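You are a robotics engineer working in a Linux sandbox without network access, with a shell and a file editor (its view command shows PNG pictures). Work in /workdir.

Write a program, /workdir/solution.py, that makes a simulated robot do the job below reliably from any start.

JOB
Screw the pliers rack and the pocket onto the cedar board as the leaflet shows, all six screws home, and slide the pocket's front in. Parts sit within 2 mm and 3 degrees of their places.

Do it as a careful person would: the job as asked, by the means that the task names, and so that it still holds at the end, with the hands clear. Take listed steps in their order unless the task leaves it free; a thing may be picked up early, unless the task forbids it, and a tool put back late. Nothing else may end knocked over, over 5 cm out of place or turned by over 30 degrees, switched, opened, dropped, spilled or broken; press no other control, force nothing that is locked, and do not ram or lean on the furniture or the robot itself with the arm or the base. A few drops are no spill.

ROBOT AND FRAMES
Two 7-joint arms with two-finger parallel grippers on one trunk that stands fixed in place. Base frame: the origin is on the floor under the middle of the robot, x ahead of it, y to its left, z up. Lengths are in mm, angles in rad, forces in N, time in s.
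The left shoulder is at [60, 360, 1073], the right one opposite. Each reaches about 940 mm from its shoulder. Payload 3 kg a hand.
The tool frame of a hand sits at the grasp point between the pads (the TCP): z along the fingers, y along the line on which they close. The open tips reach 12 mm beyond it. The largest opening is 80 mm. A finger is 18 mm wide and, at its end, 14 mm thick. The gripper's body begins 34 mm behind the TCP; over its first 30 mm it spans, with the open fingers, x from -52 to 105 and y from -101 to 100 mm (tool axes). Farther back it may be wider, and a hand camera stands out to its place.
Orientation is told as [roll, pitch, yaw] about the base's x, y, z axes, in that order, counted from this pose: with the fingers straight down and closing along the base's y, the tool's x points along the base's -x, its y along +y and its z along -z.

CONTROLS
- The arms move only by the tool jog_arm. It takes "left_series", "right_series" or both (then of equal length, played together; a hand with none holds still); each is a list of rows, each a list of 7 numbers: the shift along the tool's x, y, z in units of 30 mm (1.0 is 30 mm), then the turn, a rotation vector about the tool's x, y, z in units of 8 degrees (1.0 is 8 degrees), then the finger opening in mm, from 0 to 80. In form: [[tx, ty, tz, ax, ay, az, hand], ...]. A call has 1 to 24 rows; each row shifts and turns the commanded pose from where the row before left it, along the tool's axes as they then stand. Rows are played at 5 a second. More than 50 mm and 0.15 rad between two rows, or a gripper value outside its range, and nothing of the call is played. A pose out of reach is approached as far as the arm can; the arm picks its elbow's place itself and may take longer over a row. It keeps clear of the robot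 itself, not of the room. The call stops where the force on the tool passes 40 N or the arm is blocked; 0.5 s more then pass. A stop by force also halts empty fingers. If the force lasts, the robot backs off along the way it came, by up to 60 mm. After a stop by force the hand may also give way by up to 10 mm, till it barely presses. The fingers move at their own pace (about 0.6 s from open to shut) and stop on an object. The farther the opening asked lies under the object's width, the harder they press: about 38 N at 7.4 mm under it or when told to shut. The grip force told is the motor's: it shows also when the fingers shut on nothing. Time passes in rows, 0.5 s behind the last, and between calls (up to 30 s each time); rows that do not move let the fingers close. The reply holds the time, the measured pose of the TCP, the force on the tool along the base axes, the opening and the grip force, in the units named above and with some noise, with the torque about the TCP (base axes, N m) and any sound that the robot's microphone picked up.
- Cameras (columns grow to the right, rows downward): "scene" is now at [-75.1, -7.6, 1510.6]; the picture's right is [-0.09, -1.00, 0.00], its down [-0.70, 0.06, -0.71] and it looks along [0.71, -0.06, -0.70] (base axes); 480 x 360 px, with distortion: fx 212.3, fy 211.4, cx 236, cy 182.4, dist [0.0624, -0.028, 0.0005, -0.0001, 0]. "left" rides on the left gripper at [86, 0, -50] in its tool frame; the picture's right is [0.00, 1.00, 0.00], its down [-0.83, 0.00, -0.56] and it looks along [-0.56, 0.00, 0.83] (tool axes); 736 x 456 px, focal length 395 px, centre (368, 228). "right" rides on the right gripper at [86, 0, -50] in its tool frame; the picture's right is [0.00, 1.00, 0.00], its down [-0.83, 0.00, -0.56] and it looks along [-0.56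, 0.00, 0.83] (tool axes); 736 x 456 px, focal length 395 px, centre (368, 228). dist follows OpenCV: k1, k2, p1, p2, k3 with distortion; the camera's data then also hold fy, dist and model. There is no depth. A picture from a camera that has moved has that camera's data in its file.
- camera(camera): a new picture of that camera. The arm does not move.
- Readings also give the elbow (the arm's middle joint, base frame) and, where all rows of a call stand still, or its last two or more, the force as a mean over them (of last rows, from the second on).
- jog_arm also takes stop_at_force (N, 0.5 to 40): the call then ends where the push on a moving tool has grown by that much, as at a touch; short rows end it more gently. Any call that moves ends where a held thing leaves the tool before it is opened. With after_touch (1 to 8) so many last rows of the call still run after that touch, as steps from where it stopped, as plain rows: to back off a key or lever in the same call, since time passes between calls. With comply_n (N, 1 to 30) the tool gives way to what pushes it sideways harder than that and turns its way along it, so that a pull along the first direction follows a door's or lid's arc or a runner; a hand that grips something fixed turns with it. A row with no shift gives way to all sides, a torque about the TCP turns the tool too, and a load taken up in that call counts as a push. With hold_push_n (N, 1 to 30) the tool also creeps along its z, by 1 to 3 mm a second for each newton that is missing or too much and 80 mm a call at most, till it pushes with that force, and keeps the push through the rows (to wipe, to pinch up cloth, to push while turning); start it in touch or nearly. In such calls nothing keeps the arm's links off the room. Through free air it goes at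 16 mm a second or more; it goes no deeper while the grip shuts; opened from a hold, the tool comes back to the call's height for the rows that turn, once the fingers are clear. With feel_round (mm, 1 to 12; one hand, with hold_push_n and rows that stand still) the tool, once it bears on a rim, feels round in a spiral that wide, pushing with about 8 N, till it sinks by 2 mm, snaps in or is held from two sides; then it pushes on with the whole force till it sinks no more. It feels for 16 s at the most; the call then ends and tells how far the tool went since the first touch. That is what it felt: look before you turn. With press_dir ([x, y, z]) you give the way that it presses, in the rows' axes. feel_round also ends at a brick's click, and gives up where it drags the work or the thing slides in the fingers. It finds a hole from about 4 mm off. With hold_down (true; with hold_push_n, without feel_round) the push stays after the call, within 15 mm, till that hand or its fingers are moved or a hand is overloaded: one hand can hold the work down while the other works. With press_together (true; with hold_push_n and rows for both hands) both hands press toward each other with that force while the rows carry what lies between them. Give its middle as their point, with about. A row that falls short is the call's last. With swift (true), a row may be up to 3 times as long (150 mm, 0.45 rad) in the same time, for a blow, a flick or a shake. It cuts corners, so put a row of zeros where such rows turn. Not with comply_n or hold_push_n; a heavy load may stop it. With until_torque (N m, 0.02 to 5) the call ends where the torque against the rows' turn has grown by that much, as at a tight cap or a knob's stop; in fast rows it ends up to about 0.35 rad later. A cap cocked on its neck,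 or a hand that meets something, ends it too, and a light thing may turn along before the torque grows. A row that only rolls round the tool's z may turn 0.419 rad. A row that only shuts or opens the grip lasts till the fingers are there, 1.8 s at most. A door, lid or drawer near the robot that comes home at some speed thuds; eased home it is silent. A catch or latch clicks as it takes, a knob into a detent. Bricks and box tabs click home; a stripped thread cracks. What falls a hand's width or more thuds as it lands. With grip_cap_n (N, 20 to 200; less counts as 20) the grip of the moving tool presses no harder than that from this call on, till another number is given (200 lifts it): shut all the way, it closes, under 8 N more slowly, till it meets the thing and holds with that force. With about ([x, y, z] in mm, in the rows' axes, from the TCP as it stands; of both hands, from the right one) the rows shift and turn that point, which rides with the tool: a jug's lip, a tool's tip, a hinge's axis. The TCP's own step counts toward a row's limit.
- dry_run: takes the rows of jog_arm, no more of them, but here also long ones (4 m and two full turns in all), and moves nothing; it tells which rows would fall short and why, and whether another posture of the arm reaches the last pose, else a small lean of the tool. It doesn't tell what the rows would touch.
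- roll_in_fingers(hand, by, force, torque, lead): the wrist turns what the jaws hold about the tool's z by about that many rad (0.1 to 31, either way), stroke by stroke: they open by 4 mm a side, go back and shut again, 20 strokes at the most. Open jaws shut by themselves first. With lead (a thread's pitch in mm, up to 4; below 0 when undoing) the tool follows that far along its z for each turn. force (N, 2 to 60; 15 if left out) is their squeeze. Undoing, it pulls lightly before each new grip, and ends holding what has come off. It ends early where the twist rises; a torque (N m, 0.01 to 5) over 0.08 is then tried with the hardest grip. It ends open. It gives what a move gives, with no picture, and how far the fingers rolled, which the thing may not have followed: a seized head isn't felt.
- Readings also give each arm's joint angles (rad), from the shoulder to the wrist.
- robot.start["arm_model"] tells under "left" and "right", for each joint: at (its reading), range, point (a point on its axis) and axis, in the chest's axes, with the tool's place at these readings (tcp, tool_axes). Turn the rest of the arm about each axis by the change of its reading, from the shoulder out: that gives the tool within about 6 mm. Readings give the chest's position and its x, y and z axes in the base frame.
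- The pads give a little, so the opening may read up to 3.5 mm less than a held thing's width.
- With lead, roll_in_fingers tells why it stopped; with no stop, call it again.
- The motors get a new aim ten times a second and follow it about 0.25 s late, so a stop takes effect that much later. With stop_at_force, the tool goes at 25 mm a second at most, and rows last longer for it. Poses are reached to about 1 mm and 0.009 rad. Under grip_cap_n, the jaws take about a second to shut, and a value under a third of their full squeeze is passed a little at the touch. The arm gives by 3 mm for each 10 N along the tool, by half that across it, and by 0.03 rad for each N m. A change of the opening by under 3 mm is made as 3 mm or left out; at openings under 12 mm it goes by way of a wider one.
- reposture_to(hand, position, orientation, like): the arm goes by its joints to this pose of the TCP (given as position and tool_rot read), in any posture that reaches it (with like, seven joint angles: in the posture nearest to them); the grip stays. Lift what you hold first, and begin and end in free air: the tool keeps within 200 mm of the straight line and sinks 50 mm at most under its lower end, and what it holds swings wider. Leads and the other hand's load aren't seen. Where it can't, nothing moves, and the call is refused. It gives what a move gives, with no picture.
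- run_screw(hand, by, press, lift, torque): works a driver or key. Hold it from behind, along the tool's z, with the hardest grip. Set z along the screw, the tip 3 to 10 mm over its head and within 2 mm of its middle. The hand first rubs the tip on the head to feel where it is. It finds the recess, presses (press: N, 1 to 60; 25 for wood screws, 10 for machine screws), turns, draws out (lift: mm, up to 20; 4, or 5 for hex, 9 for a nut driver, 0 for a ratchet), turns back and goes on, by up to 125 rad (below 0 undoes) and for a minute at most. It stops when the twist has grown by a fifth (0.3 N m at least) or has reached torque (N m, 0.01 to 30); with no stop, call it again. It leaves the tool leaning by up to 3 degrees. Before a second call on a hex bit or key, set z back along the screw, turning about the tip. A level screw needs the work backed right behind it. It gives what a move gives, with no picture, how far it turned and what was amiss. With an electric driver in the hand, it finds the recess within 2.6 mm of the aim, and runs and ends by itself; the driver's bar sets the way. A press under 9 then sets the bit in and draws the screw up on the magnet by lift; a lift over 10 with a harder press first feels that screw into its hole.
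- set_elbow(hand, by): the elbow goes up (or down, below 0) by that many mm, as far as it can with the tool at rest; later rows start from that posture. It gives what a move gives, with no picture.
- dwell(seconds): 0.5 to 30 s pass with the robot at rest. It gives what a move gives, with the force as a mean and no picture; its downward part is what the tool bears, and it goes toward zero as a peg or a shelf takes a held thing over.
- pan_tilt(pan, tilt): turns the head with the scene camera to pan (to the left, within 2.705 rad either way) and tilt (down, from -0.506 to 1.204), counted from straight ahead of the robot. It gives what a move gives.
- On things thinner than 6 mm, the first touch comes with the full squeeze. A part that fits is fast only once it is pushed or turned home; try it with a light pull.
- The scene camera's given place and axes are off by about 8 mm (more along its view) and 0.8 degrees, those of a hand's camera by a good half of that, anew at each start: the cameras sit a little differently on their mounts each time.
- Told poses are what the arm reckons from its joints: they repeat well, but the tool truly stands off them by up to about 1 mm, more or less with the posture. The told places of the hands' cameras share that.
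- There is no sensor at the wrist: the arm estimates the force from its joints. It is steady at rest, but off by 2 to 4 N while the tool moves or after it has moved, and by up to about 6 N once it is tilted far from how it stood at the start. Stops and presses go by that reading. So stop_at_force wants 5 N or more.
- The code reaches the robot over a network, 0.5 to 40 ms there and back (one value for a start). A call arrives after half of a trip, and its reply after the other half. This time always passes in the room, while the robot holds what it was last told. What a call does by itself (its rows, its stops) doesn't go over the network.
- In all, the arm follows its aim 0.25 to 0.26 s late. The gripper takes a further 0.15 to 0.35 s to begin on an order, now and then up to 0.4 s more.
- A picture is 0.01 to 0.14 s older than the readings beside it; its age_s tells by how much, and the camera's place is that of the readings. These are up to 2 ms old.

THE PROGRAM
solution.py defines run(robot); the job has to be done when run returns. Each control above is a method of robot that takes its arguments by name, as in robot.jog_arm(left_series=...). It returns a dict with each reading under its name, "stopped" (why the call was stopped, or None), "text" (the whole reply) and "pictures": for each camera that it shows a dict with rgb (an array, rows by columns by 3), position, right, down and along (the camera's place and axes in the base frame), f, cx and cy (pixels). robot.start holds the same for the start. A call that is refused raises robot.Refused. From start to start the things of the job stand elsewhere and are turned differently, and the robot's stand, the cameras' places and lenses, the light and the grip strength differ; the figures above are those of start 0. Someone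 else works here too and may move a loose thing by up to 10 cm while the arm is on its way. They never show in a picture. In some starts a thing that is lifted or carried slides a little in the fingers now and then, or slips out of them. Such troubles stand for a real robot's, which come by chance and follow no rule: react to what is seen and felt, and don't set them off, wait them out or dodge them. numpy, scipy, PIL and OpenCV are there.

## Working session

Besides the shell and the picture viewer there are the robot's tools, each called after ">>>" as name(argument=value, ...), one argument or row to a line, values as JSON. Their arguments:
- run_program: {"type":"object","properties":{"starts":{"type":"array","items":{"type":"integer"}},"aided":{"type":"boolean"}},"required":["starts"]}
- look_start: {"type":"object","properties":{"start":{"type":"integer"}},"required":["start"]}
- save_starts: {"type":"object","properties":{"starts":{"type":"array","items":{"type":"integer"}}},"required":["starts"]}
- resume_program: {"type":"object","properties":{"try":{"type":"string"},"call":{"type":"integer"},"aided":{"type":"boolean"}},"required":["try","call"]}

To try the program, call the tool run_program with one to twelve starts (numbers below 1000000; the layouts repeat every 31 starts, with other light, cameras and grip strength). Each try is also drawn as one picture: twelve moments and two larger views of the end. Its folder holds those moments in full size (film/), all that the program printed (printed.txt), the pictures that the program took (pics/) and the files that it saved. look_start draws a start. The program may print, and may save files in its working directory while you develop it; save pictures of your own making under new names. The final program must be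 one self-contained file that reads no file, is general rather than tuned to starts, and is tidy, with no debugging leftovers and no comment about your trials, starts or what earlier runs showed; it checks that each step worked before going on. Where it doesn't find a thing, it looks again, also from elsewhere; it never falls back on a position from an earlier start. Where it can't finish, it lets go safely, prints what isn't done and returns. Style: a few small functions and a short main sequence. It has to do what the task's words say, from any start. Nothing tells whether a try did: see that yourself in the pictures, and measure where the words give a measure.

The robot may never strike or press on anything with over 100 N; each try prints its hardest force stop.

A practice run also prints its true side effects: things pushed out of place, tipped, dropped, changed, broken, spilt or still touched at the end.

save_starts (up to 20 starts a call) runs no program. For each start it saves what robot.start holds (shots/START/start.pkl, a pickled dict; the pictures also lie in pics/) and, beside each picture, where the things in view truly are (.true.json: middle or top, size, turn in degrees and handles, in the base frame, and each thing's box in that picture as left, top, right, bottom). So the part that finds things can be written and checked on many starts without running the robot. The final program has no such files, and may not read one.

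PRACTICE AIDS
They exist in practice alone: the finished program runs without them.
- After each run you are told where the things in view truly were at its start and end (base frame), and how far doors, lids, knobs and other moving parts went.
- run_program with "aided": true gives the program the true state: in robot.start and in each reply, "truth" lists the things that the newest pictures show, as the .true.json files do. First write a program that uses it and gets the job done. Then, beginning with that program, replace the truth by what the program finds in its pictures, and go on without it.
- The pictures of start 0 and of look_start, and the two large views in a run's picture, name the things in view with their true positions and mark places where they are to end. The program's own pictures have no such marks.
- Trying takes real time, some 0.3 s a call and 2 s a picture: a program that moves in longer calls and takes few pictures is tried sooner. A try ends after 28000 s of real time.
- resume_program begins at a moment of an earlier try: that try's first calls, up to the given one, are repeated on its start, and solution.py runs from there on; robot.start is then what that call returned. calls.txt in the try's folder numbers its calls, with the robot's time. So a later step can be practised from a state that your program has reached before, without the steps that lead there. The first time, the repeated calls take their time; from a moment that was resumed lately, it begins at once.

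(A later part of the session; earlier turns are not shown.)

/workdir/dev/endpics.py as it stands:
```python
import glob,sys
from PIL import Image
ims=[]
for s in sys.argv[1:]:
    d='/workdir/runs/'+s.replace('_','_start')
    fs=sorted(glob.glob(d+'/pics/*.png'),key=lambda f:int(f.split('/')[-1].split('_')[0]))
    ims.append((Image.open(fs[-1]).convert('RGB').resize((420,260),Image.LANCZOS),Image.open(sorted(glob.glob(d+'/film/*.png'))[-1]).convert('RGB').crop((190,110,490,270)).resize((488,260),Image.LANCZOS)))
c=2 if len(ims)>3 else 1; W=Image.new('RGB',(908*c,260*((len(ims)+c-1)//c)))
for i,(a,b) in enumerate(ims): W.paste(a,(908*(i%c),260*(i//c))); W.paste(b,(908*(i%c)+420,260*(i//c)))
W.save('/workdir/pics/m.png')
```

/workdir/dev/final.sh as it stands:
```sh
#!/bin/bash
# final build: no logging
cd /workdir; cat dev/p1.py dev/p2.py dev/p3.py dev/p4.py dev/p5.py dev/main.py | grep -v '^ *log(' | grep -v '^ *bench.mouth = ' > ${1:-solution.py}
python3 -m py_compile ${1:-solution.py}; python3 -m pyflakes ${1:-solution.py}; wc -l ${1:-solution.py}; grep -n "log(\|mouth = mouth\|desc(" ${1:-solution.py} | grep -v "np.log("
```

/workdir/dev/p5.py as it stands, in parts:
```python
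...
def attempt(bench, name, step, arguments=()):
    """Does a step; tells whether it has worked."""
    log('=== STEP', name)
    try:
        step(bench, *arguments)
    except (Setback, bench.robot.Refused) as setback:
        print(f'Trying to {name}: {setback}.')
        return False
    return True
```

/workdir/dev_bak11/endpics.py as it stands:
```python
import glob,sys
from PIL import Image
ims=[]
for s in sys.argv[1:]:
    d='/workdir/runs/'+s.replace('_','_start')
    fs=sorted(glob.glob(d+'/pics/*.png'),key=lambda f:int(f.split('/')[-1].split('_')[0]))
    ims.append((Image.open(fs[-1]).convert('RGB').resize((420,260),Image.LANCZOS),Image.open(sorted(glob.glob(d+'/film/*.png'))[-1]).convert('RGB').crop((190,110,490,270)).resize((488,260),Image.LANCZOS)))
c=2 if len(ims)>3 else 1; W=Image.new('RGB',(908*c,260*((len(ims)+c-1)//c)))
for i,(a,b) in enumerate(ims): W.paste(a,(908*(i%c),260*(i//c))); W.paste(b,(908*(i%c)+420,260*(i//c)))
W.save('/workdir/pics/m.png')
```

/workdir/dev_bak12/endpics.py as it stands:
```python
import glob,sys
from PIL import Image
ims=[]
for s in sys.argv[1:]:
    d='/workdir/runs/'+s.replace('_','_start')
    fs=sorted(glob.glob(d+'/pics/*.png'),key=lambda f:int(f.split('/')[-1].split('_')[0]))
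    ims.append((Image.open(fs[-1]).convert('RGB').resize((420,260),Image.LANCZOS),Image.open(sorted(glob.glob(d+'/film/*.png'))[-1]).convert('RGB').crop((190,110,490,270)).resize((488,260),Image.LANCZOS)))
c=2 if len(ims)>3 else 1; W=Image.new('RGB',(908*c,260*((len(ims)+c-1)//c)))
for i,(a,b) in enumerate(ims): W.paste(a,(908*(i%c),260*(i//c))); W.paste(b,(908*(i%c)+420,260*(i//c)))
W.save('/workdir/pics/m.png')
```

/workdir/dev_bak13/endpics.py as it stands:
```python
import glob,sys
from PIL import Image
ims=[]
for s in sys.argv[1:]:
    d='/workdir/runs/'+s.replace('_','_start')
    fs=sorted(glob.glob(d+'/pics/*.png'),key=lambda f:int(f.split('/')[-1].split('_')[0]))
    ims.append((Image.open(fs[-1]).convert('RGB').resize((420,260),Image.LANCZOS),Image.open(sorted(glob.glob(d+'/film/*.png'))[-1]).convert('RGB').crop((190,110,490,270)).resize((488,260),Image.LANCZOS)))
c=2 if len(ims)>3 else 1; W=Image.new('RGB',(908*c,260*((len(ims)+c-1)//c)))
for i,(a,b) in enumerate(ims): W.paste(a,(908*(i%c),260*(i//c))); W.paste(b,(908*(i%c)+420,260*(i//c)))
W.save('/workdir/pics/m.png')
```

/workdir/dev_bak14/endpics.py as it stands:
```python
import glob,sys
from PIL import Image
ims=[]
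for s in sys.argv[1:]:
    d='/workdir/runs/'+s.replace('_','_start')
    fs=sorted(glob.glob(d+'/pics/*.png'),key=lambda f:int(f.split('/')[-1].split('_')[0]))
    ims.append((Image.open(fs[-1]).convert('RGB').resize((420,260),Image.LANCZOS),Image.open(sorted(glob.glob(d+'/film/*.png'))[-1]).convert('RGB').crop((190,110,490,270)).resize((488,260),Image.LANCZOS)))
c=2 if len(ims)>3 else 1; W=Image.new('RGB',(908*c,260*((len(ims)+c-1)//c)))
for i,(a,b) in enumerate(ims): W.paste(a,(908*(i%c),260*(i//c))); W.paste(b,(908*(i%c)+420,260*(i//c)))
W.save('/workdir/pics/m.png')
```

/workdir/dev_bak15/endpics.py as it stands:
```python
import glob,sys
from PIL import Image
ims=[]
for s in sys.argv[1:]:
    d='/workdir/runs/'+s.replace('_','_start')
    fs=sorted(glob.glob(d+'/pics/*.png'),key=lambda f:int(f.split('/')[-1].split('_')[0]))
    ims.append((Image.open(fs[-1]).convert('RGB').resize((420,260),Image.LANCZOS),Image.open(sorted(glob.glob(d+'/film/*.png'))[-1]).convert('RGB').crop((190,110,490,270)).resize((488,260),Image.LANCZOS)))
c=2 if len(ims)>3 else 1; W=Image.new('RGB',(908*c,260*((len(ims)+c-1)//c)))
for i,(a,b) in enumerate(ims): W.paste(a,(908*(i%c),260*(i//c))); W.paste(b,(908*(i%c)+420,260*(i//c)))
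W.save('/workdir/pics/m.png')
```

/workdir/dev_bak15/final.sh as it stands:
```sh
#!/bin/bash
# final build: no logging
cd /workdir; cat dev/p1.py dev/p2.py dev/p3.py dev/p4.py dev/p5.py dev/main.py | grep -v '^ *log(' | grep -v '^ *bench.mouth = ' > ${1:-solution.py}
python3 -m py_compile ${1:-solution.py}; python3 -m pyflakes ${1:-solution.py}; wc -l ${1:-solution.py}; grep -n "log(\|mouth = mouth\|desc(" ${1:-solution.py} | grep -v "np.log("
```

>>> run_program(
  starts=[281,282,283,284,285,286,287,288,289,290,291,292],
)

```text
start 281: the program ran to its end; ended at 834 s after 507 calls; force stops 0; side effects: none; picture: runs/091_start281/film.png
truly, at the start (base frame, mm): cedar board middle [775.0, 50.0, 749.0], turned -85.0 degrees; walnut spacer middle [635.0, 308.0, 750.0], turned 171.0 degrees; walnut spacer middle [628.0, 381.0, 750.0], turned -166.0 degrees; pliers bar middle [604.0, 122.0, 747.0], turned -102.0 degrees; grooved cherry block middle [839.0, 293.0, 750.0], turned 162.0 degrees; grooved cherry block middle [880.0, 387.0, 750.0], turned -25.0 degrees; pocket front middle [736.0, 446.0, 750.0], turned -130.0 degrees; wood screw middle [677.0, -222.0, 761.0], turned -111.0 degrees; wood screw middle [666.0, -250.0, 761.0], turned -111.0 degrees; wood screw middle [655.0, -278.0, 761.0], turned -111.0 degrees; wood screw middle [705.0, -233.0, 761.0], turned -111.0 degrees; wood screw middle [694.0, -261.0, 761.0], turned -111.0 degrees; wood screw middle [683.0, -289.0, 761.0], turned -111.0 degrees; screw stand middle [680.0, -255.0, 754.0], turned -111.0 degrees; electric cross screwdriver middle [928.0, -256.0, 899.0], turned -77.0 degrees
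truly, at the end (base frame, mm): cedar board middle [672.0, 43.0, 749.0], turned -86.0 degrees; walnut spacer middle [662.0, 188.0, 766.0], turned -176.0 degrees; walnut spacer middle [672.0, 48.0, 766.0], turned -176.0 degrees; pliers bar middle [648.0, 117.0, 783.0], turned 94.0 degrees; grooved cherry block middle [677.0, -23.0, 766.0], turned -177.0 degrees; grooved cherry block middle [683.0, -103.0, 766.0], turned 3.0 degrees; pocket front middle [685.0, -62.0, 775.0], turned -86.0 degrees; wood screw middle [692.0, 49.0, 760.0], turned -158.0 degrees; wood screw middle [677.0, -23.0, 760.0], turned 106.0 degrees; wood screw middle [682.0, -103.0, 760.0], turned -79.0 degrees; screw stand middle [677.0, -248.0, 754.0], turned -109.0 degrees; electric cross screwdriver middle [926.0, -257.0, 899.0], turned -77.0 degrees; cross screwdriver middle [947.0, -338.0, 841.0], turned -77.0 degrees; way bar (green end pushed in: it drives in; red: o middle [922.0, -257.0, 848.0], slid to 5.0 (shut -5.0, open 5.0)
truly, parts that move: way bar (green end pushed in: it drives in; red: o slides from -5 (shut) to 5 (open) mm: 5 at the start, 5 to 5 on the way, 5 at the end; electric cross screwdriver shaft turns from 0 (shut) to 360 (open) degrees: 0 at the start, -15858.3 to 0 on the way, -15858.3 at the end

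start 282: the program ran to its end; ended at 770 s after 478 calls; force stops 0; side effects: none; picture: runs/091_start282/film.png
truly, at the start (base frame, mm): cedar board middle [785.0, -80.0, 749.0], turned -95.0 degrees; walnut spacer middle [641.0, 41.0, 750.0], turned -167.0 degrees; walnut spacer middle [679.0, 185.0, 750.0], turned 152.0 degrees; pliers bar middle [594.0, -93.0, 747.0], turned -119.0 degrees; grooved cherry block middle [771.0, 159.0, 750.0], turned 159.0 degrees; grooved cherry block middle [745.0, 256.0, 750.0], turned -14.0 degrees; pocket front middle [666.0, 336.0, 750.0], turned 164.0 degrees; wood screw middle [687.0, -326.0, 761.0], turned -91.0 degrees; wood screw middle [686.0, -356.0, 761.0], turned -91.0 degrees; wood screw middle [686.0, -386.0, 761.0], turned -91.0 degrees; wood screw middle [717.0, -326.0, 761.0], turned -91.0 degrees; wood screw middle [716.0, -356.0, 761.0], turned -91.0 degrees; wood screw middle [716.0, -386.0, 761.0], turned -91.0 degrees; screw stand middle [701.0, -356.0, 754.0], turned -91.0 degrees; electric cross screwdriver middle [899.0, -369.0, 899.0], turned -97.0 degrees; cross screwdriver middle [890.0, -452.0, 841.0], turned -97.0 degrees
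truly, at the end (base frame, mm): cedar board middle [672.0, -1.0, 749.0], turned -98.0 degrees; walnut spacer middle [673.0, 4.0, 766.0], turned 172.0 degrees; walnut spacer middle [692.0, 143.0, 766.0], turned 172.0 degrees; pliers bar middle [663.0, 77.0, 783.0], turned -98.0 degrees; grooved cherry block middle [663.0, -66.0, 766.0], turned 171.0 degrees; grooved cherry block middle [652.0, -145.0, 766.0], turned -9.0 degrees; pocket front middle [662.0, -106.0, 775.0], turned -98.0 degrees; wood screw middle [692.0, 1.0, 760.0], turned 171.0 degrees; wood screw middle [663.0, -66.0, 760.0], turned 24.0 degrees; wood screw middle [651.0, -145.0, 760.0], turned -177.0 degrees; screw stand middle [696.0, -356.0, 754.0], turned -91.0 degrees; electric cross screwdriver middle [897.0, -368.0, 899.0], turned -97.0 degrees; cross screwdriver middle [889.0, -452.0, 841.0], turned -97.0 degrees; way bar (green end pushed in: it drives in; red: o middle [894.0, -368.0, 848.0], slid to 5.0 (shut -5.0, open 5.0); electric cross screwdriver shaft middle [900.0, -369.0, 795.0], turned to -14253.4 degrees (shut 0.0, open 360.0); tool block middle [895.0, -412.0, 775.0], turned -97.0 degrees
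truly, parts that move: way bar (green end pushed in: it drives in; red: o slides from -5 (shut) to 5 (open) mm: 5 at the start, 5 to 5 on the way, 5 at the end; electric cross screwdriver shaft turns from 0 (shut) to 360 (open) degrees: 0 at the start, -14253.4 to 0 on the way, -14253.4 at the end

start 283: the program ran to its end; ended at 832 s after 515 calls; force stops 0; side effects: none; picture: runs/091_start283/film.png
truly, at the start (base frame, mm): cedar board middle [783.0, -186.0, 749.0], turned -91.0 degrees; walnut spacer middle [615.0, 93.0, 750.0], turned -176.0 degrees; walnut spacer middle [645.0, 203.0, 750.0], turned 147.0 degrees; pliers bar middle [587.0, -143.0, 747.0], turned -81.0 degrees; grooved cherry block middle [830.0, 43.0, 750.0], turned -152.0 degrees; grooved cherry block middle [882.0, 195.0, 750.0], turned 21.0 degrees; pocket front middle [819.0, 277.0, 750.0], turned -120.0 degrees; wood screw middle [615.0, -292.0, 761.0], turned -111.0 degrees; wood screw middle [604.0, -320.0, 761.0], turned -111.0 degrees; wood screw middle [593.0, -348.0, 761.0], turned -111.0 degrees; wood screw middle [643.0, -303.0, 761.0], turned -111.0 degrees; wood screw middle [632.0, -331.0, 761.0], turned -111.0 degrees; wood screw middle [621.0, -359.0, 761.0], turned -111.0 degrees; screw stand middle [617.0, -326.0, 754.0], turned -111.0 degrees; electric cross screwdriver middle [839.0, -458.0, 899.0], turned -122.0 degrees; cross screwdriver middle [795.0, -529.0, 841.0], turned -122.0 degrees
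truly, at the end (base frame, mm): cedar board middle [648.0, -11.0, 749.0], turned -95.0 degrees; walnut spacer middle [648.0, -6.0, 766.0], turned 175.0 degrees; walnut spacer middle [659.0, 134.0, 766.0], turned 175.0 degrees; pliers bar middle [634.0, 66.0, 783.0], turned -94.0 degrees; grooved cherry block middle [643.0, -77.0, 766.0], turned 174.0 degrees; grooved cherry block middle [636.0, -157.0, 766.0], turned -6.0 degrees; pocket front middle [645.0, -117.0, 775.0], turned -94.0 degrees; wood screw middle [668.0, -8.0, 760.0], turned 177.0 degrees; wood screw middle [629.0, -4.0, 774.0], turned 50.0 degrees; wood screw middle [643.0, -77.0, 760.0], turned 166.0 degrees; wood screw middle [636.0, -157.0, 760.0], turned 164.0 degrees; electric cross screwdriver middle [837.0, -457.0, 899.0], turned -123.0 degrees; cross screwdriver middle [795.0, -529.0, 841.0], turned -122.0 degrees; way bar (green end pushed in: it drives in; red: o middle [834.0, -455.0, 848.0], slid to 5.0 (shut -5.0, open 5.0); screw stand middle [608.0, -327.0, 754.0], turned -112.0 degrees; electric cross screwdriver shaft middle [839.0, -459.0, 795.0], turned to -14334.7 degrees (shut 0.0, open 360.0)
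truly, parts that move: electric cross screwdriver shaft turns from 0 (shut) to 360 (open) degrees: 0 at the start, -14334.7 to 0 on the way, -14334.7 at the end; way bar (green end pushed in: it drives in; red: o slides from -5 (shut) to 5 (open) mm: 5 at the start, 5 to 5 on the way, 5 at the end
Trying to place the bar: stopped in row 6 (left hand): the held thing left the tool.

start 284: the program ran to its end; ended at 865 s after 551 calls; force stops 0; side effects: none; picture: runs/091_start284/film.png
truly, at the start (base frame, mm): cedar board middle [765.0, -72.0, 749.0], turned -92.0 degrees; walnut spacer middle [611.0, 148.0, 750.0], turned 164.0 degrees; walnut spacer middle [685.0, 261.0, 750.0], turned 166.0 degrees; pliers bar middle [641.0, -93.0, 747.0], turned -83.0 degrees; grooved cherry block middle [888.0, 138.0, 750.0], turned 160.0 degrees; grooved cherry block middle [736.0, 188.0, 750.0], turned 39.0 degrees; pocket front middle [791.0, 333.0, 750.0], turned -45.0 degrees; wood screw middle [588.0, -250.0, 761.0], turned -84.0 degrees; wood screw middle [591.0, -280.0, 761.0], turned -84.0 degrees; wood screw middle [594.0, -310.0, 761.0], turned -84.0 degrees; wood screw middle [618.0, -247.0, 761.0], turned -84.0 degrees; wood screw middle [621.0, -277.0, 761.0], turned -84.0 degrees; wood screw middle [624.0, -307.0, 761.0], turned -84.0 degrees; electric cross screwdriver middle [752.0, -381.0, 899.0], turned -72.0 degrees; screw stand middle [606.0, -279.0, 754.0], turned -84.0 degrees; way bar (green end pushed in: it drives in; red: o middle [747.0, -383.0, 848.0], slid to 5.0 (shut -5.0, open 5.0)
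truly, at the end (base frame, mm): 
truly, parts that move: way bar (green end pushed in: it drives in; red: o slides from -5 (shut) to 5 (open) mm: 5 at the start, 5 to 5 on the way, 5 at the end; electric cross screwdriver shaft turns from 0 (shut) to 360 (open) degrees: 0 at the start, -14608.2 to 0 on the way, -14608.2 at the end

start 285: the program ran to its end; ended at 880 s after 551 calls; force stops 0; side effects: none; picture: runs/091_start285/film.png
truly, at the start (base frame, mm): cedar board middle [806.0, -27.0, 749.0], turned -80.0 degrees; walnut spacer middle [672.0, 199.0, 750.0], turned -176.0 degrees; walnut spacer middle [576.0, 185.0, 750.0], turned 163.0 degrees; pliers bar middle [642.0, 34.0, 747.0], turned -81.0 degrees; grooved cherry block middle [813.0, 207.0, 750.0], turned 159.0 degrees; grooved cherry block middle [858.0, 281.0, 750.0], turned 31.0 degrees; pocket front middle [751.0, 372.0, 750.0], turned 110.0 degrees; wood screw middle [622.0, -327.0, 761.0], turned -105.0 degrees; wood screw middle [614.0, -356.0, 761.0], turned -105.0 degrees; wood screw middle [606.0, -385.0, 761.0], turned -105.0 degrees; wood screw middle [651.0, -335.0, 761.0], turned -105.0 degrees; wood screw middle [643.0, -364.0, 761.0], turned -105.0 degrees; wood screw middle [635.0, -393.0, 761.0], turned -105.0 degrees; screw stand middle [628.0, -360.0, 754.0], turned -105.0 degrees; electric cross screwdriver middle [825.0, -354.0, 899.0], turned -88.0 degrees; way bar (green end pushed in: it drives in; red: o middle [821.0, -354.0, 848.0], slid to 5.0 (shut -5.0, open 5.0)
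truly, at the end (base frame, mm): cedar board middle [658.0, 38.0, 749.0], turned -84.0 degrees; walnut spacer middle [657.0, 43.0, 766.0], turned -174.0 degrees; walnut spacer middle [642.0, 182.0, 766.0], turned -174.0 degrees; pliers bar middle [630.0, 110.0, 783.0], turned 97.0 degrees; grooved cherry block middle [665.0, -28.0, 766.0], turned -174.0 degrees; grooved cherry block middle [674.0, -108.0, 766.0], turned 6.0 degrees; pocket front middle [675.0, -67.0, 775.0], turned -84.0 degrees; wood screw middle [677.0, 45.0, 760.0], turned -153.0 degrees; wood screw middle [637.0, 41.0, 774.0], turned 84.0 degrees; wood screw middle [665.0, -28.0, 760.0], turned -149.0 degrees; wood screw middle [674.0, -107.0, 760.0], turned -159.0 degrees; electric cross screwdriver middle [824.0, -354.0, 899.0], turned -88.0 degrees; cross screwdriver middle [829.0, -437.0, 841.0], turned -88.0 degrees; way bar (green end pushed in: it drives in; red: o middle [820.0, -354.0, 848.0], slid to 5.0 (shut -5.0, open 5.0); screw stand middle [614.0, -358.0, 754.0], turned -104.0 degrees; electric cross screwdriver shaft middle [826.0, -354.0, 795.0], turned to -13775.9 degrees (shut 0.0, open 360.0)
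truly, parts that move: way bar (green end pushed in: it drives in; red: o slides from -5 (shut) to 5 (open) mm: 5 at the start, 5 to 5 on the way, 5 at the end; electric cross screwdriver shaft turns from 0 (shut) to 360 (open) degrees: 0 at the start, -13775.9 to 0 on the way, -13775.9 at the end
Trying to place the left block: stopped in row 5 (left hand): the held thing left the tool.

start 286: the program ran to its end; ended at 830 s after 533 calls; force stops 0; side effects: none; picture: runs/091_start286/film.png
truly, at the start (base frame, mm): cedar board middle [800.0, -36.0, 749.0], turned -107.0 degrees; walnut spacer middle [576.0, 98.0, 750.0], turned -143.0 degrees; walnut spacer middle [598.0, 196.0, 750.0], turned 167.0 degrees; pliers bar middle [598.0, -123.0, 747.0], turned -103.0 degrees; grooved cherry block middle [780.0, 196.0, 750.0], turned 173.0 degrees; grooved cherry block middle [873.0, 194.0, 750.0], turned -13.0 degrees; pocket front middle [857.0, 365.0, 750.0], turned 123.0 degrees; wood screw middle [702.0, -342.0, 761.0], turned -105.0 degrees; wood screw middle [694.0, -371.0, 761.0], turned -105.0 degrees; wood screw middle [687.0, -400.0, 761.0], turned -105.0 degrees; wood screw middle [731.0, -350.0, 761.0], turned -105.0 degrees; wood screw middle [723.0, -379.0, 761.0], turned -105.0 degrees; wood screw middle [716.0, -408.0, 761.0], turned -105.0 degrees; screw stand middle [708.0, -375.0, 754.0], turned -105.0 degrees; electric cross screwdriver middle [868.0, -350.0, 899.0], turned -90.0 degrees; way bar (green end pushed in: it drives in; red: o middle [863.0, -350.0, 848.0], slid to 5.0 (shut -5.0, open 5.0)
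truly, at the end (base frame, mm): cedar board middle [675.0, -8.0, 749.0], turned -103.0 degrees; walnut spacer middle [708.0, 133.0, 766.0], turned 167.0 degrees; walnut spacer middle [677.0, -3.0, 766.0], turned 167.0 degrees; pliers bar middle [673.0, 70.0, 783.0], turned -103.0 degrees; grooved cherry block middle [661.0, -73.0, 766.0], turned 166.0 degrees; grooved cherry block middle [643.0, -150.0, 766.0], turned -14.0 degrees; pocket front middle [656.0, -113.0, 775.0], turned -103.0 degrees; wood screw middle [696.0, -8.0, 760.0], turned 148.0 degrees; wood screw middle [660.0, -73.0, 760.0], turned -46.0 degrees; wood screw middle [642.0, -151.0, 760.0], turned -120.0 degrees; electric cross screwdriver middle [866.0, -350.0, 899.0], turned -90.0 degrees; cross screwdriver middle [869.0, -434.0, 841.0], turned -90.0 degrees; screw stand middle [706.0, -375.0, 754.0], turned -105.0 degrees; way bar (green end pushed in: it drives in; red: o middle [862.0, -350.0, 848.0], slid to 5.0 (shut -5.0, open 5.0); electric cross screwdriver shaft middle [869.0, -350.0, 795.0], turned to -14656.7 degrees (shut 0.0, open 360.0); tool block middle [869.0, -393.0, 775.0], turned -90.0 degrees
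truly, parts that move: way bar (green end pushed in: it drives in; red: o slides from -5 (shut) to 5 (open) mm: 5 at the start, 5 to 5 on the way, 5 at the end; electric cross screwdriver shaft turns from 0 (shut) to 360 (open) degrees: 0 at the start, -14656.7 to 0 on the way, -14656.7 at the end

start 287: the program ran to its end; ended at 716 s after 441 calls; force stops 0; side effects: none; picture: runs/091_start287/film.png
truly, at the start (base frame, mm): cedar board middle [760.0, 52.0, 749.0], turned -84.0 degrees; walnut spacer middle [575.0, 286.0, 750.0], turned 172.0 degrees; walnut spacer middle [719.0, 288.0, 750.0], turned 164.0 degrees; pliers bar middle [608.0, 34.0, 747.0], turned -85.0 degrees; grooved cherry block middle [865.0, 307.0, 750.0], turned 153.0 degrees; grooved cherry block middle [784.0, 368.0, 750.0], turned 19.0 degrees; pocket front middle [720.0, 452.0, 750.0], turned -179.0 degrees; wood screw middle [609.0, -206.0, 761.0], turned -65.0 degrees; wood screw middle [621.0, -233.0, 761.0], turned -65.0 degrees; wood screw middle [634.0, -260.0, 761.0], turned -65.0 degrees; wood screw middle [636.0, -193.0, 761.0], turned -65.0 degrees; wood screw middle [649.0, -220.0, 761.0], turned -65.0 degrees; wood screw middle [661.0, -248.0, 761.0], turned -65.0 degrees; electric cross screwdriver middle [796.0, -241.0, 899.0], turned -98.0 degrees; screw stand middle [635.0, -227.0, 754.0], turned -65.0 degrees; cross screwdriver middle [785.0, -324.0, 841.0], turned -98.0 degrees
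truly, at the end (base frame, mm): cedar board middle [668.0, 42.0, 749.0], turned -86.0 degrees; walnut spacer middle [668.0, 47.0, 766.0], turned -176.0 degrees; walnut spacer middle [659.0, 187.0, 766.0], turned -177.0 degrees; pliers bar middle [644.0, 116.0, 783.0], turned 94.0 degrees; grooved cherry block middle [673.0, -24.0, 766.0], turned -178.0 degrees; grooved cherry block middle [678.0, -104.0, 766.0], turned 3.0 degrees; pocket front middle [680.0, -64.0, 775.0], turned -86.0 degrees; wood screw middle [673.0, -24.0, 760.0], turned 168.0 degrees; wood screw middle [688.0, 48.0, 760.0], turned -138.0 degrees; wood screw middle [648.0, 46.0, 774.0], turned 156.0 degrees; wood screw middle [677.0, -104.0, 760.0], turned 109.0 degrees; cross screwdriver middle [785.0, -324.0, 841.0], turned -98.0 degrees; electric cross screwdriver middle [795.0, -241.0, 899.0], turned -98.0 degrees; way bar (green end pushed in: it drives in; red: o middle [791.0, -241.0, 848.0], slid to 5.0 (shut -5.0, open 5.0); screw stand middle [627.0, -229.0, 754.0], turned -64.0 degrees; tool block middle [791.0, -284.0, 775.0], turned -98.0 degrees
truly, parts that move: way bar (green end pushed in: it drives in; red: o slides from -5 (shut) to 5 (open) mm: 5 at the start, 5 to 5 on the way, 5 at the end; electric cross screwdriver shaft turns from 0 (shut) to 360 (open) degrees: 0 at the start, -14067.5 to 0 on the way, -14067.5 at the end

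start 288: the program ran to its end; ended at 934 s after 575 calls; force stops 0; side effects: none; picture: runs/091_start288/film.png
truly, at the start (base frame, mm): cedar board middle [839.0, -46.0, 749.0], turned -90.0 degrees; walnut spacer middle [727.0, 211.0, 750.0], turned 172.0 degrees; walnut spacer middle [633.0, 189.0, 750.0], turned -149.0 degrees; pliers bar middle [652.0, -31.0, 747.0], turned -92.0 degrees; grooved cherry block middle [848.0, 201.0, 750.0], turned -167.0 degrees; grooved cherry block middle [848.0, 259.0, 750.0], turned 2.0 degrees; pocket front middle [823.0, 360.0, 750.0], turned 68.0 degrees; wood screw middle [669.0, -216.0, 761.0], turned -121.0 degrees; wood screw middle [653.0, -241.0, 761.0], turned -121.0 degrees; wood screw middle [638.0, -267.0, 761.0], turned -121.0 degrees; wood screw middle [694.0, -231.0, 761.0], turned -121.0 degrees; wood screw middle [679.0, -257.0, 761.0], turned -121.0 degrees; wood screw middle [663.0, -283.0, 761.0], turned -121.0 degrees; screw stand middle [666.0, -249.0, 754.0], turned -121.0 degrees
truly, at the end (base frame, mm): cedar board middle [670.0, 19.0, 749.0], turned -91.0 degrees; walnut spacer middle [670.0, 24.0, 766.0], turned 179.0 degrees; walnut spacer middle [672.0, 164.0, 766.0], turned 179.0 degrees; pliers bar middle [651.0, 94.0, 783.0], turned 89.0 degrees; grooved cherry block middle [669.0, -47.0, 766.0], turned 179.0 degrees; grooved cherry block middle [669.0, -127.0, 766.0], turned -2.0 degrees; pocket front middle [674.0, -87.0, 775.0], turned -90.0 degrees; wood screw middle [669.0, -47.0, 760.0], turned -140.0 degrees; wood screw middle [668.0, -127.0, 760.0], turned 100.0 degrees; electric cross screwdriver middle [916.0, -311.0, 899.0], turned -80.0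 degrees; screw stand middle [664.0, -250.0, 754.0], turned -121.0 degrees; cross screwdriver middle [932.0, -391.0, 841.0], turned -80.0 degrees; way bar (green end pushed in: it drives in; red: o middle [912.0, -311.0, 848.0], slid to 5.0 (shut -5.0, open 5.0)
truly, parts that move: way bar (green end pushed in: it drives in; red: o slides from -5 (shut) to 5 (open) mm: 5 at the start, 5 to 5 on the way, 5 at the end; electric cross screwdriver shaft turns from 0 (shut) to 360 (open) degrees: 0 at the start, -18576.3 to 0 on the way, -18576.3 at the end
Trying to drive a screw of the bar: the bit has slipped off the screw.

start 289: the program ran to its end; ended at 764 s after 470 calls; force stops 0; side effects: none; picture: runs/091_start289/film.png
truly, at the start (base frame, mm): cedar board middle [853.0, -41.0, 749.0], turned -91.0 degrees; walnut spacer middle [682.0, 147.0, 750.0], turned -170.0 degrees; walnut spacer middle [664.0, 279.0, 750.0], turned 172.0 degrees; pliers bar middle [686.0, 21.0, 747.0], turned -119.0 degrees; grooved cherry block middle [852.0, 213.0, 750.0], turned 156.0 degrees; grooved cherry block middle [835.0, 307.0, 750.0], turned 20.0 degrees; pocket front middle [669.0, 364.0, 750.0], turned -103.0 degrees; wood screw middle [628.0, -248.0, 761.0], turned -99.0 degrees; wood screw middle [623.0, -278.0, 761.0], turned -99.0 degrees; wood screw middle [618.0, -307.0, 761.0], turned -99.0 degrees; wood screw middle [658.0, -253.0, 761.0], turned -99.0 degrees; wood screw middle [653.0, -282.0, 761.0], turned -99.0 degrees; wood screw middle [648.0, -312.0, 761.0], turned -99.0 degrees; screw stand middle [638.0, -280.0, 754.0], turned -99.0 degrees; electric cross screwdriver middle [808.0, -367.0, 899.0], turned -75.0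 degrees; way bar (green end pushed in: it drives in; red: o middle [803.0, -368.0, 848.0], slid to 5.0 (shut -5.0, open 5.0)
truly, at the end (base frame, mm): cedar board middle [674.0, 8.0, 749.0], turned -94.0 degrees; walnut spacer middle [674.0, 13.0, 766.0], turned 176.0 degrees; walnut spacer middle [684.0, 152.0, 766.0], turned 175.0 degrees; pliers bar middle [659.0, 84.0, 783.0], turned 86.0 degrees; grooved cherry block middle [669.0, -58.0, 766.0], turned 175.0 degrees; grooved cherry block middle [663.0, -138.0, 766.0], turned -5.0 degrees; pocket front middle [671.0, -98.0, 775.0], turned -94.0 degrees; wood screw middle [694.0, 11.0, 760.0], turned 134.0 degrees; wood screw middle [654.0, 15.0, 774.0], turned 58.0 degrees; wood screw middle [669.0, -58.0, 760.0], turned 130.0 degrees; wood screw middle [663.0, -138.0, 760.0], turned 98.0 degrees; electric cross screwdriver middle [805.0, -367.0, 899.0], turned -75.0 degrees; cross screwdriver middle [831.0, -448.0, 841.0], turned -75.0 degrees; way bar (green end pushed in: it drives in; red: o middle [802.0, -368.0, 848.0], slid to 5.0 (shut -5.0, open 5.0); screw stand middle [630.0, -280.0, 754.0], turned -98.0 degrees; tool block middle [820.0, -408.0, 775.0], turned -75.0 degrees
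truly, parts that move: way bar (green end pushed in: it drives in; red: o slides from -5 (shut) to 5 (open) mm: 5 at the start, 5 to 5 on the way, 5 at the end; electric cross screwdriver shaft turns from 0 (shut) to 360 (open) degrees: 0 at the start, -14106.1 to 0 on the way, -14106.1 at the end

start 290: the program ran to its end; ended at 803 s after 497 calls; force stops 0; side effects: none; picture: runs/091_start290/film.png
truly, at the start (base frame, mm): cedar board middle [783.0, -7.0, 749.0], turned -89.0 degrees; walnut spacer middle [598.0, 252.0, 750.0], turned -149.0 degrees; walnut spacer middle [648.0, 356.0, 750.0], turned 155.0 degrees; pliers bar middle [590.0, -28.0, 747.0], turned -104.0 degrees; grooved cherry block middle [682.0, 220.0, 750.0], turned 170.0 degrees; grooved cherry block middle [808.0, 285.0, 750.0], turned 32.0 degrees; pocket front middle [850.0, 447.0, 750.0], turned -90.0 degrees; wood screw middle [648.0, -298.0, 761.0], turned -50.0 degrees; wood screw middle [668.0, -321.0, 761.0], turned -50.0 degrees; wood screw middle [687.0, -344.0, 761.0], turned -50.0 degrees; wood screw middle [672.0, -279.0, 761.0], turned -50.0 degrees; wood screw middle [691.0, -302.0, 761.0], turned -50.0 degrees; wood screw middle [710.0, -325.0, 761.0], turned -50.0 degrees; electric cross screwdriver middle [833.0, -317.0, 899.0], turned -101.0 degrees; screw stand middle [679.0, -312.0, 754.0], turned -50.0 degrees; cross screwdriver middle [818.0, -400.0, 841.0], turned -101.0 degrees
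truly, at the end (base frame, mm): cedar board middle [668.0, 22.0, 749.0], turned -91.0 degrees; walnut spacer middle [671.0, 167.0, 766.0], turned 179.0 degrees; walnut spacer middle [668.0, 27.0, 766.0], turned 179.0 degrees; pliers bar middle [650.0, 98.0, 783.0], turned -91.0 degrees; grooved cherry block middle [667.0, -44.0, 766.0], turned 178.0 degrees; grooved cherry block middle [665.0, -124.0, 766.0], turned -2.0 degrees; pocket front middle [671.0, -84.0, 775.0], turned -91.0 degrees; wood screw middle [667.0, -44.0, 760.0], turned -102.0 degrees; wood screw middle [688.0, 26.0, 760.0], turned 124.0 degrees; wood screw middle [665.0, -124.0, 760.0], turned -127.0 degrees; cross screwdriver middle [818.0, -400.0, 841.0], turned -101.0 degrees; electric cross screwdriver middle [830.0, -318.0, 899.0], turned -101.0 degrees; way bar (green end pushed in: it drives in; red: o middle [827.0, -317.0, 848.0], slid to 5.0 (shut -5.0, open 5.0); screw stand middle [673.0, -311.0, 754.0], turned -50.0 degrees; tool block middle [825.0, -359.0, 775.0], turned -101.0 degrees; electric cross screwdriver shaft middle [833.0, -318.0, 795.0], turned to -14193.4 degrees (shut 0.0, open 360.0)
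truly, parts that move: way bar (green end pushed in: it drives in; red: o slides from -5 (shut) to 5 (open) mm: 5 at the start, 5 to 5 on the way, 5 at the end; electric cross screwdriver shaft turns from 0 (shut) to 360 (open) degrees: 0 at the start, -14193.4 to 0 on the way, -14193.4 at the end

start 291: the program ran to its end; ended at 943 s after 586 calls; force stops 2, the hardest at 40 N; side effects: none; picture: runs/091_start291/film.png
truly, at the start (base frame, mm): cedar board middle [781.0, -18.0, 749.0], turned -86.0 degrees; walnut spacer middle [609.0, 132.0, 750.0], turned 162.0 degrees; walnut spacer middle [677.0, 228.0, 750.0], turned 156.0 degrees; pliers bar middle [605.0, -103.0, 747.0], turned -80.0 degrees; grooved cherry block middle [779.0, 212.0, 750.0], turned -179.0 degrees; grooved cherry block middle [869.0, 238.0, 750.0], turned -12.0 degrees; pocket front middle [760.0, 375.0, 750.0], turned 75.0 degrees; wood screw middle [705.0, -297.0, 761.0], turned -95.0 degrees; wood screw middle [702.0, -327.0, 761.0], turned -95.0 degrees; wood screw middle [699.0, -357.0, 761.0], turned -95.0 degrees; wood screw middle [734.0, -300.0, 761.0], turned -95.0 degrees; wood screw middle [732.0, -330.0, 761.0], turned -95.0 degrees; wood screw middle [729.0, -360.0, 761.0], turned -95.0 degrees; electric cross screwdriver middle [820.0, -347.0, 899.0], turned -98.0 degrees; screw stand middle [716.0, -328.0, 754.0], turned -95.0 degrees; cross screwdriver middle [810.0, -430.0, 841.0], turned -98.0 degrees
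truly, at the end (base frame, mm): cedar board middle [670.0, 38.0, 749.0], turned -87.0 degrees; walnut spacer middle [669.0, 43.0, 766.0], turned -177.0 degrees; walnut spacer middle [662.0, 183.0, 766.0], turned -177.0 degrees; pliers bar middle [646.0, 112.0, 783.0], turned 93.0 degrees; grooved cherry block middle [673.0, -28.0, 766.0], turned -178.0 degrees; grooved cherry block middle [677.0, -108.0, 766.0], turned 2.0 degrees; pocket front middle [680.0, -67.0, 775.0], turned -87.0 degrees; wood screw middle [673.0, -28.0, 760.0], turned 6.0 degrees; wood screw middle [677.0, -107.0, 760.0], turned 157.0 degrees; electric cross screwdriver middle [819.0, -345.0, 899.0], turned -98.0 degrees; cross screwdriver middle [810.0, -430.0, 841.0], turned -98.0 degrees; way bar (green end pushed in: it drives in; red: o middle [815.0, -345.0, 848.0], slid to 5.0 (shut -5.0, open 5.0); screw stand middle [714.0, -329.0, 754.0], turned -95.0 degrees; electric cross screwdriver shaft middle [821.0, -347.0, 795.0], turned to -14925.7 degrees (shut 0.0, open 360.0); tool block middle [815.0, -389.0, 775.0], turned -98.0 degrees
truly, parts that move: way bar (green end pushed in: it drives in; red: o slides from -5 (shut) to 5 (open) mm: 5 at the start, 5 to 5 on the way, 5 at the end; electric cross screwdriver shaft turns from 0 (shut) to 360 (open) degrees: 0 at the start, -14925.7 to 0 on the way, -14925.7 at the end
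Trying to get ready: stopped in row 2 (right hand): the force on the tool passed its limit at 40 N (the readings are from after the stop).
Trying to get ready: stopped in row 2 (left hand): the force on the tool passed its limit at 40 N (the readings are from after the stop).
Trying to fetch the front: the pocket front is not where it should be.

start 292: the program ran to its end; ended at 833 s after 523 calls; force stops 0; side effects: none; picture: runs/091_start292/film.png
truly, at the start (base frame, mm): cedar board middle [822.0, -126.0, 749.0], turned -89.0 degrees; walnut spacer middle [651.0, 109.0, 750.0], turned 164.0 degrees; walnut spacer middle [703.0, 217.0, 750.0], turned 162.0 degrees; pliers bar middle [622.0, -44.0, 747.0], turned -118.0 degrees; grooved cherry block middle [870.0, 91.0, 750.0], turned 168.0 degrees; grooved cherry block middle [746.0, 112.0, 750.0], turned -23.0 degrees; pocket front middle [847.0, 261.0, 750.0], turned -121.0 degrees; wood screw middle [555.0, -335.0, 761.0], turned -72.0 degrees; wood screw middle [564.0, -364.0, 761.0], turned -73.0 degrees; wood screw middle [573.0, -392.0, 761.0], turned -73.0 degrees; wood screw middle [584.0, -326.0, 761.0], turned -72.0 degrees; wood screw middle [593.0, -355.0, 761.0], turned -72.0 degrees; wood screw middle [602.0, -383.0, 761.0], turned -72.0 degrees; screw stand middle [578.0, -359.0, 754.0], turned -72.0 degrees; electric cross screwdriver middle [906.0, -419.0, 899.0], turned -95.0 degrees; cross screwdriver middle [900.0, -503.0, 841.0], turned -95.0 degrees
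truly, at the end (base frame, mm): cedar board middle [661.0, 10.0, 749.0], turned -91.0 degrees; walnut spacer middle [664.0, 155.0, 766.0], turned 179.0 degrees; walnut spacer middle [661.0, 15.0, 766.0], turned 179.0 degrees; pliers bar middle [642.0, 85.0, 783.0], turned -91.0 degrees; grooved cherry block middle [659.0, -56.0, 766.0], turned 178.0 degrees; grooved cherry block middle [658.0, -136.0, 766.0], turned -2.0 degrees; pocket front middle [664.0, -96.0, 775.0], turned -91.0 degrees; wood screw middle [659.0, -56.0, 760.0], turned -156.0 degrees; wood screw middle [681.0, 14.0, 760.0], turned -44.0 degrees; wood screw middle [657.0, -136.0, 760.0], turned -150.0 degrees; screw stand middle [572.0, -361.0, 754.0], turned -73.0 degrees; electric cross screwdriver middle [905.0, -417.0, 899.0], turned -95.0 degrees; cross screwdriver middle [900.0, -503.0, 841.0], turned -95.0 degrees; way bar (green end pushed in: it drives in; red: o middle [901.0, -418.0, 848.0], slid to 5.0 (shut -5.0, open 5.0); electric cross screwdriver shaft middle [907.0, -419.0, 795.0], turned to -14125.0 degrees (shut 0.0, open 360.0); tool block middle [904.0, -462.0, 775.0], turned -95.0 degrees
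truly, parts that move: way bar (green end pushed in: it drives in; red: o slides from -5 (shut) to 5 (open) mm: 5 at the start, 5 to 5 on the way, 5 at the end; electric cross screwdriver shaft turns from 0 (shut) to 360 (open) degrees: 0 at the start, -14125 to 0 on the way, -14125 at the end
```

```bash
cd /workdir; python3 dev/endpics.py 091_284 091_288; grep -B5 "PRINT Trying to get ready" runs/091_start291/trace.txt | sed -E 's/ (right|left) joints allow[^]]*\]//g; s/ J\[[^]]*\]//g; s/ T\[[^]]*\]//g; s/jog_arm //; s/stopped in row.*//' | cut -c1-260; echo; grep -E '^=== STEP .*screw of the bar|rests|driving|aim error|^place|^screwed|PRINT|^moved' runs/091_start288/trace.txt | awk '/screw of the bar/{f=1} f' | sed -E 's/ +/ /g; s/=== STEP /\n/; s/ rests /r/; s/ driving /d/; s/\] 0$/]/' | tr '\n' ' ' | sed -E 's/(drive a|start a)/\n\1/g' | cut -c1-700; grep -h "^returned" runs/091_start*/trace.txt | awk '{printf "%.1f ", $2}'
```

```text
confirm board [685.6, 32.2, 740.8, -85.95] [1.02 0.   0.96 0.88] 
  #110 {'left': 12, 'right': 12} t=184.2 | [621.6, 178.1, 920.6] [-0.002, -0.002, 0.065] F[0.3, 0.7, -0.6] o0.0 g28.8 | [641.6, -83.0, 920.5] [-0.003, -0.003, 0.063] F[0.3, -0.6, 0.5] o0.0 g26.1
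  #111 {'left': 7, 'right': 7} t=186.1 | [620.7, 178.7, 791.1] [0.003, 0.003, 0.072] F[-1.4, 1.1, 0.6] o0.0 g28.3 | [639.7, -83.4, 790.7] [0.004, 0.002, 0.073] F[0.7, 0.3, -0.3] o0.0 g26.9
  #112 {'left': 5, 'right': 5} t=187.7 | [621.0, 178.7, 773.7] [0.003, 0.003, 0.072] F[0.0, 0.2, 0.2] o0.0 g28.2 | [639.6, -82.8, 773.1] [-0.005, 0.004, 0.073] F[1.2, 0.8, -0.2] o0.0 g26.0
  #113 {'left': 4, 'right': 4, 'hold_push_n': 10} t=188.6 | [620.6, 178.2, 770.9] [0.003, 0.003, 0.072] F[-0.4, 0.8, 0.0] o0.0 g28.1 | [639.5, -82.4, 771.5] [-0.004, 0.002, 0.073] F[1.5, 0.0, -0.2] o9.9 g0.0 stops so far: 1, the hardest at 40 N 
PRINT Trying to get ready: 
--
confirm board [686.0, 32.2, 740.8, -85.93] [0.97 0.   0.96 0.88] 
  #124 {'left': 12, 'right': 12} t=206.3 | [620.6, 179.2, 920.9] [-0.002, 0.007, 0.07] F[-0.2, 2.3, 0.1] o0.0 g31.5 | [638.6, -82.6, 920.8] [-0.004, 0.002, 0.075] F[0.8, -0.3, 0.6] o0.0 g32.5 stops so far: 1, the hardest at 40 N
  #125 {'left': 7, 'right': 7} t=208.3 | [622.1, 178.7, 791.4] [-0.002, -0.002, 0.07] F[0.5, 2.4, 1.4] o0.0 g31.8 | [640.2, -82.4, 791.2] [0.002, 0.0, 0.07] F[1.0, 0.4, 0.8] o0.0 g32.0 stops so far: 1, the hardest at 40 N
  #126 {'left': 5, 'right': 5} t=209.8 | [621.5, 179.0, 772.8] [0.007, -0.003, 0.07] F[0.9, 0.8, -0.1] o0.0 g31.8 | [640.3, -83.5, 772.7] [0.002, -0.001, 0.07] F[1.3, -0.2, 1.0] o0.0 g31.4 stops so far: 1, the hardest at 40 N
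  #127 {'left': 4, 'right': 4, 'hold_push_n': 10} t=210.8 | [621.4, 179.1, 771.3] [0.007, -0.003, 0.07] F[1.5, 1.3, -0.4] o0.0 g0.0 | [640.3, -83.4, 771.8] [0.002, 0.0, 0.07] F[1.5, -0.1, 1.4] o0.0 g31.3 stops so far: 2, the hardest at 40 N 
PRINT Trying to get ready: 

 
start a screw of the bar place [-1.4, 0.0, 0.0, -0.03, 0.0, 0.0] r[-1.2 1.2 18.3] r[-0.4 -0.7 14.8] r[-1. -0.9 15.1] r[-1.1 -2.1 14.2] r[ 0.2 0.3 12.2] d15 [ 2.8 0.3 11.3] d15 [-1.5 -0.1 10.8] d15 [-1.4 -0.5 8.4] aim error [ 0.2 0.3 -0.1] moved [ 0.3 0.7 -0.6] local [-75.9, -19.7, 36.0, 0.25, 0.0, 0.0]  
drive a screw of the bar place [-0.4, 0.5, 0.0, 0.41, 0.0, 0.0] r[ 0.9 0.4 18.4] r[ 0.6 0.5 15. ] r[ 0.6 0.7 14.7] r[-0.9 -2. 14.8] r[ 0.9 1.2 15. ] r[-2.1 -0.9 14.8] r[ 2.3 -0.4 14.8] r[-0.5 2.1 14.9] r[-1.7 -1.5 14.8] r[ 2.4 -0.5 14.9] r[-2.7 1. 15. ] r[ 1.6 -1.7 14.7] r[ 1.6 2.7 14.8] r[-4.6 -1.7 14. ] d15 [-6.8 1.1 11.5] d15 [-5.4 -2.2 11.7] r[ 1.6 -3.1 14.4] d15 [-1.3 -6.5 1.1] PRINT Trying to 
drive a screw of the bar: the bit has slipped off the screw.  
drive a screw of the bar place [0.7, 0.3, 0.0, -0.37, 0.0, 0.0] r[-0.6 -0.7 18.6] r[-1.1 -0.4 13.4] d15 [-1.3 -0.7 9.7] aim error [-1.1 -0.4 1.1] d19 [-1.2 -0.5 6.3] d19 [-1.2 -0.3 3. ] d19 [-1.2 -0.2 1. ] d19 [-1.2 -0.5 -0.7] d29 [-0.7 -0.4 -3.2] d29 [-0.7 -0.3 -3.2] screwed [-0.16] moved [-0.3 -0.1 0.5] local [-74.5, -19.7, 36.0, -0.41, 0.0, 0.0]  
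drive a screw of the bar r[-0.4 0.6 17.8] r[-1.4 -1.4 7.7] d15 [-1.4 -1.2 6.9] d19 [-1.2 -1.3 5.2] d19 [-1.6 -1.3 3.5] d19 [-1.4 -1.2 2.1] d19 [-1.4 -0.9 1.5] d19 [-1.4 -1. 1.1] d19 [-1.3 -0.9 0.5] d29 [-1.4 -1. -2.5] d29 [-1.6 -1.1 -3.1] d29 [-1.6 -1. -3.1] screwed [-0.12] moved [-0.8 -0.8 0.4] local [-74.7, -19.8, 36.0, -0.12, 0.0, 0.0] place [-0.0, 0.1, 0.0, -0.74, 0.0, 0.0] r[-1.3 -0.7 18.2] r[-1.7 -0.4 6.4] d15 [-1.6 -0.4 4.4] d15 [-1.5 -0.1 1.6] aim error [-1.7 -0.4 0.1] d19 [-1.9 -0.4 -0.9] d29 [-1.7 -0.4 -3.3] d29 [-0.8 -0.2 -3.3] screwed [-0.27] moved [ 0.1 -0.4 0.4] local [65.9, 0.1, 16.0, 89.12, 0.0, 0.0] place [0.4, -0.0, 0.0, -0.27, 0.0, 0.0] r[-0.7 -0.5 18.6] r[-1.5 -0.5 6.5] d
-0.0 -0.2 -0.3 0.9 -0.2 -0.4 0.3 -0.3 0.0 0.9 -0.5 -0.1 
```

View /workdir/pics/m.png

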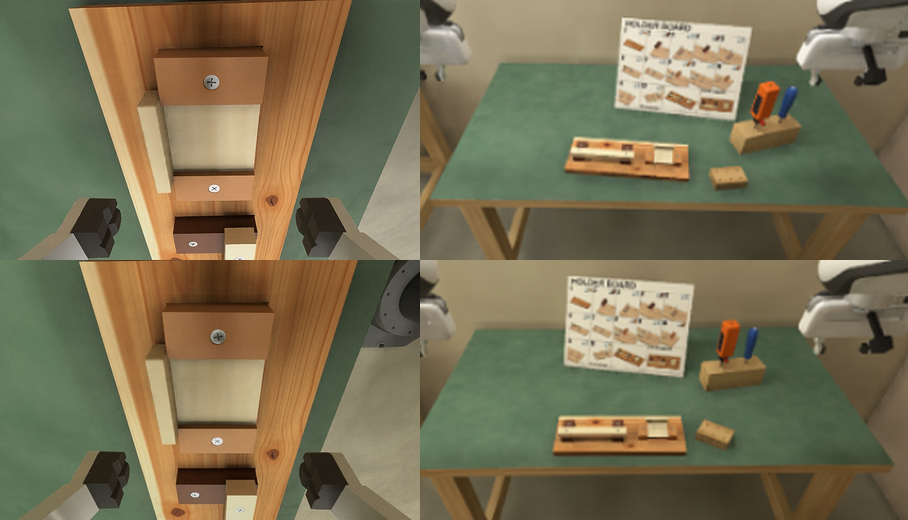

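```bash
cd /workdir; cp -r dev dev_bak16; dev/final.sh 2>&1 | grep -v pyflakes; python3 dev/lint.py; grep -n -E "pickle|open\(|RESUME|BUDGET|Spy|^ *log\(|bench\.mouth" solution.py; awk 'length>120' solution.py | wc -l; diff final_088.py solution.py | grep -c '^[<>]'; head -22 solution.py; cp solution.py final_092.py
```

```text
1822 solution.py
unused top set()
unused attrs set()
0
30
"""Builds the holder board of the leaflet: pliers rack, pocket and the pocket's front.

Poses are 4x4 matrices in the base frame (mm, rad). A part's frame lies in the middle of its
underside with x along its length; the board's x runs from the rack to the pocket.
"""
import contextlib
import itertools

import cv2
import numpy as np
from numpy.linalg import inv, norm
from scipy.optimize import least_squares
from scipy.spatial import ConvexHull
from scipy.spatial.transform import Rotation

TABLE = 740.0
CARRY = TABLE + 88
DRIVER_GRIP = 196.0
GRIPPER_EDGE = (-54.0, 0.0, -33.0)
QUARTER = np.pi / 2
UP = np.array([0.0, 0.0, 1.0])
DOWN = np.diag([-1.0, 1.0, -1.0, 1.0])
```

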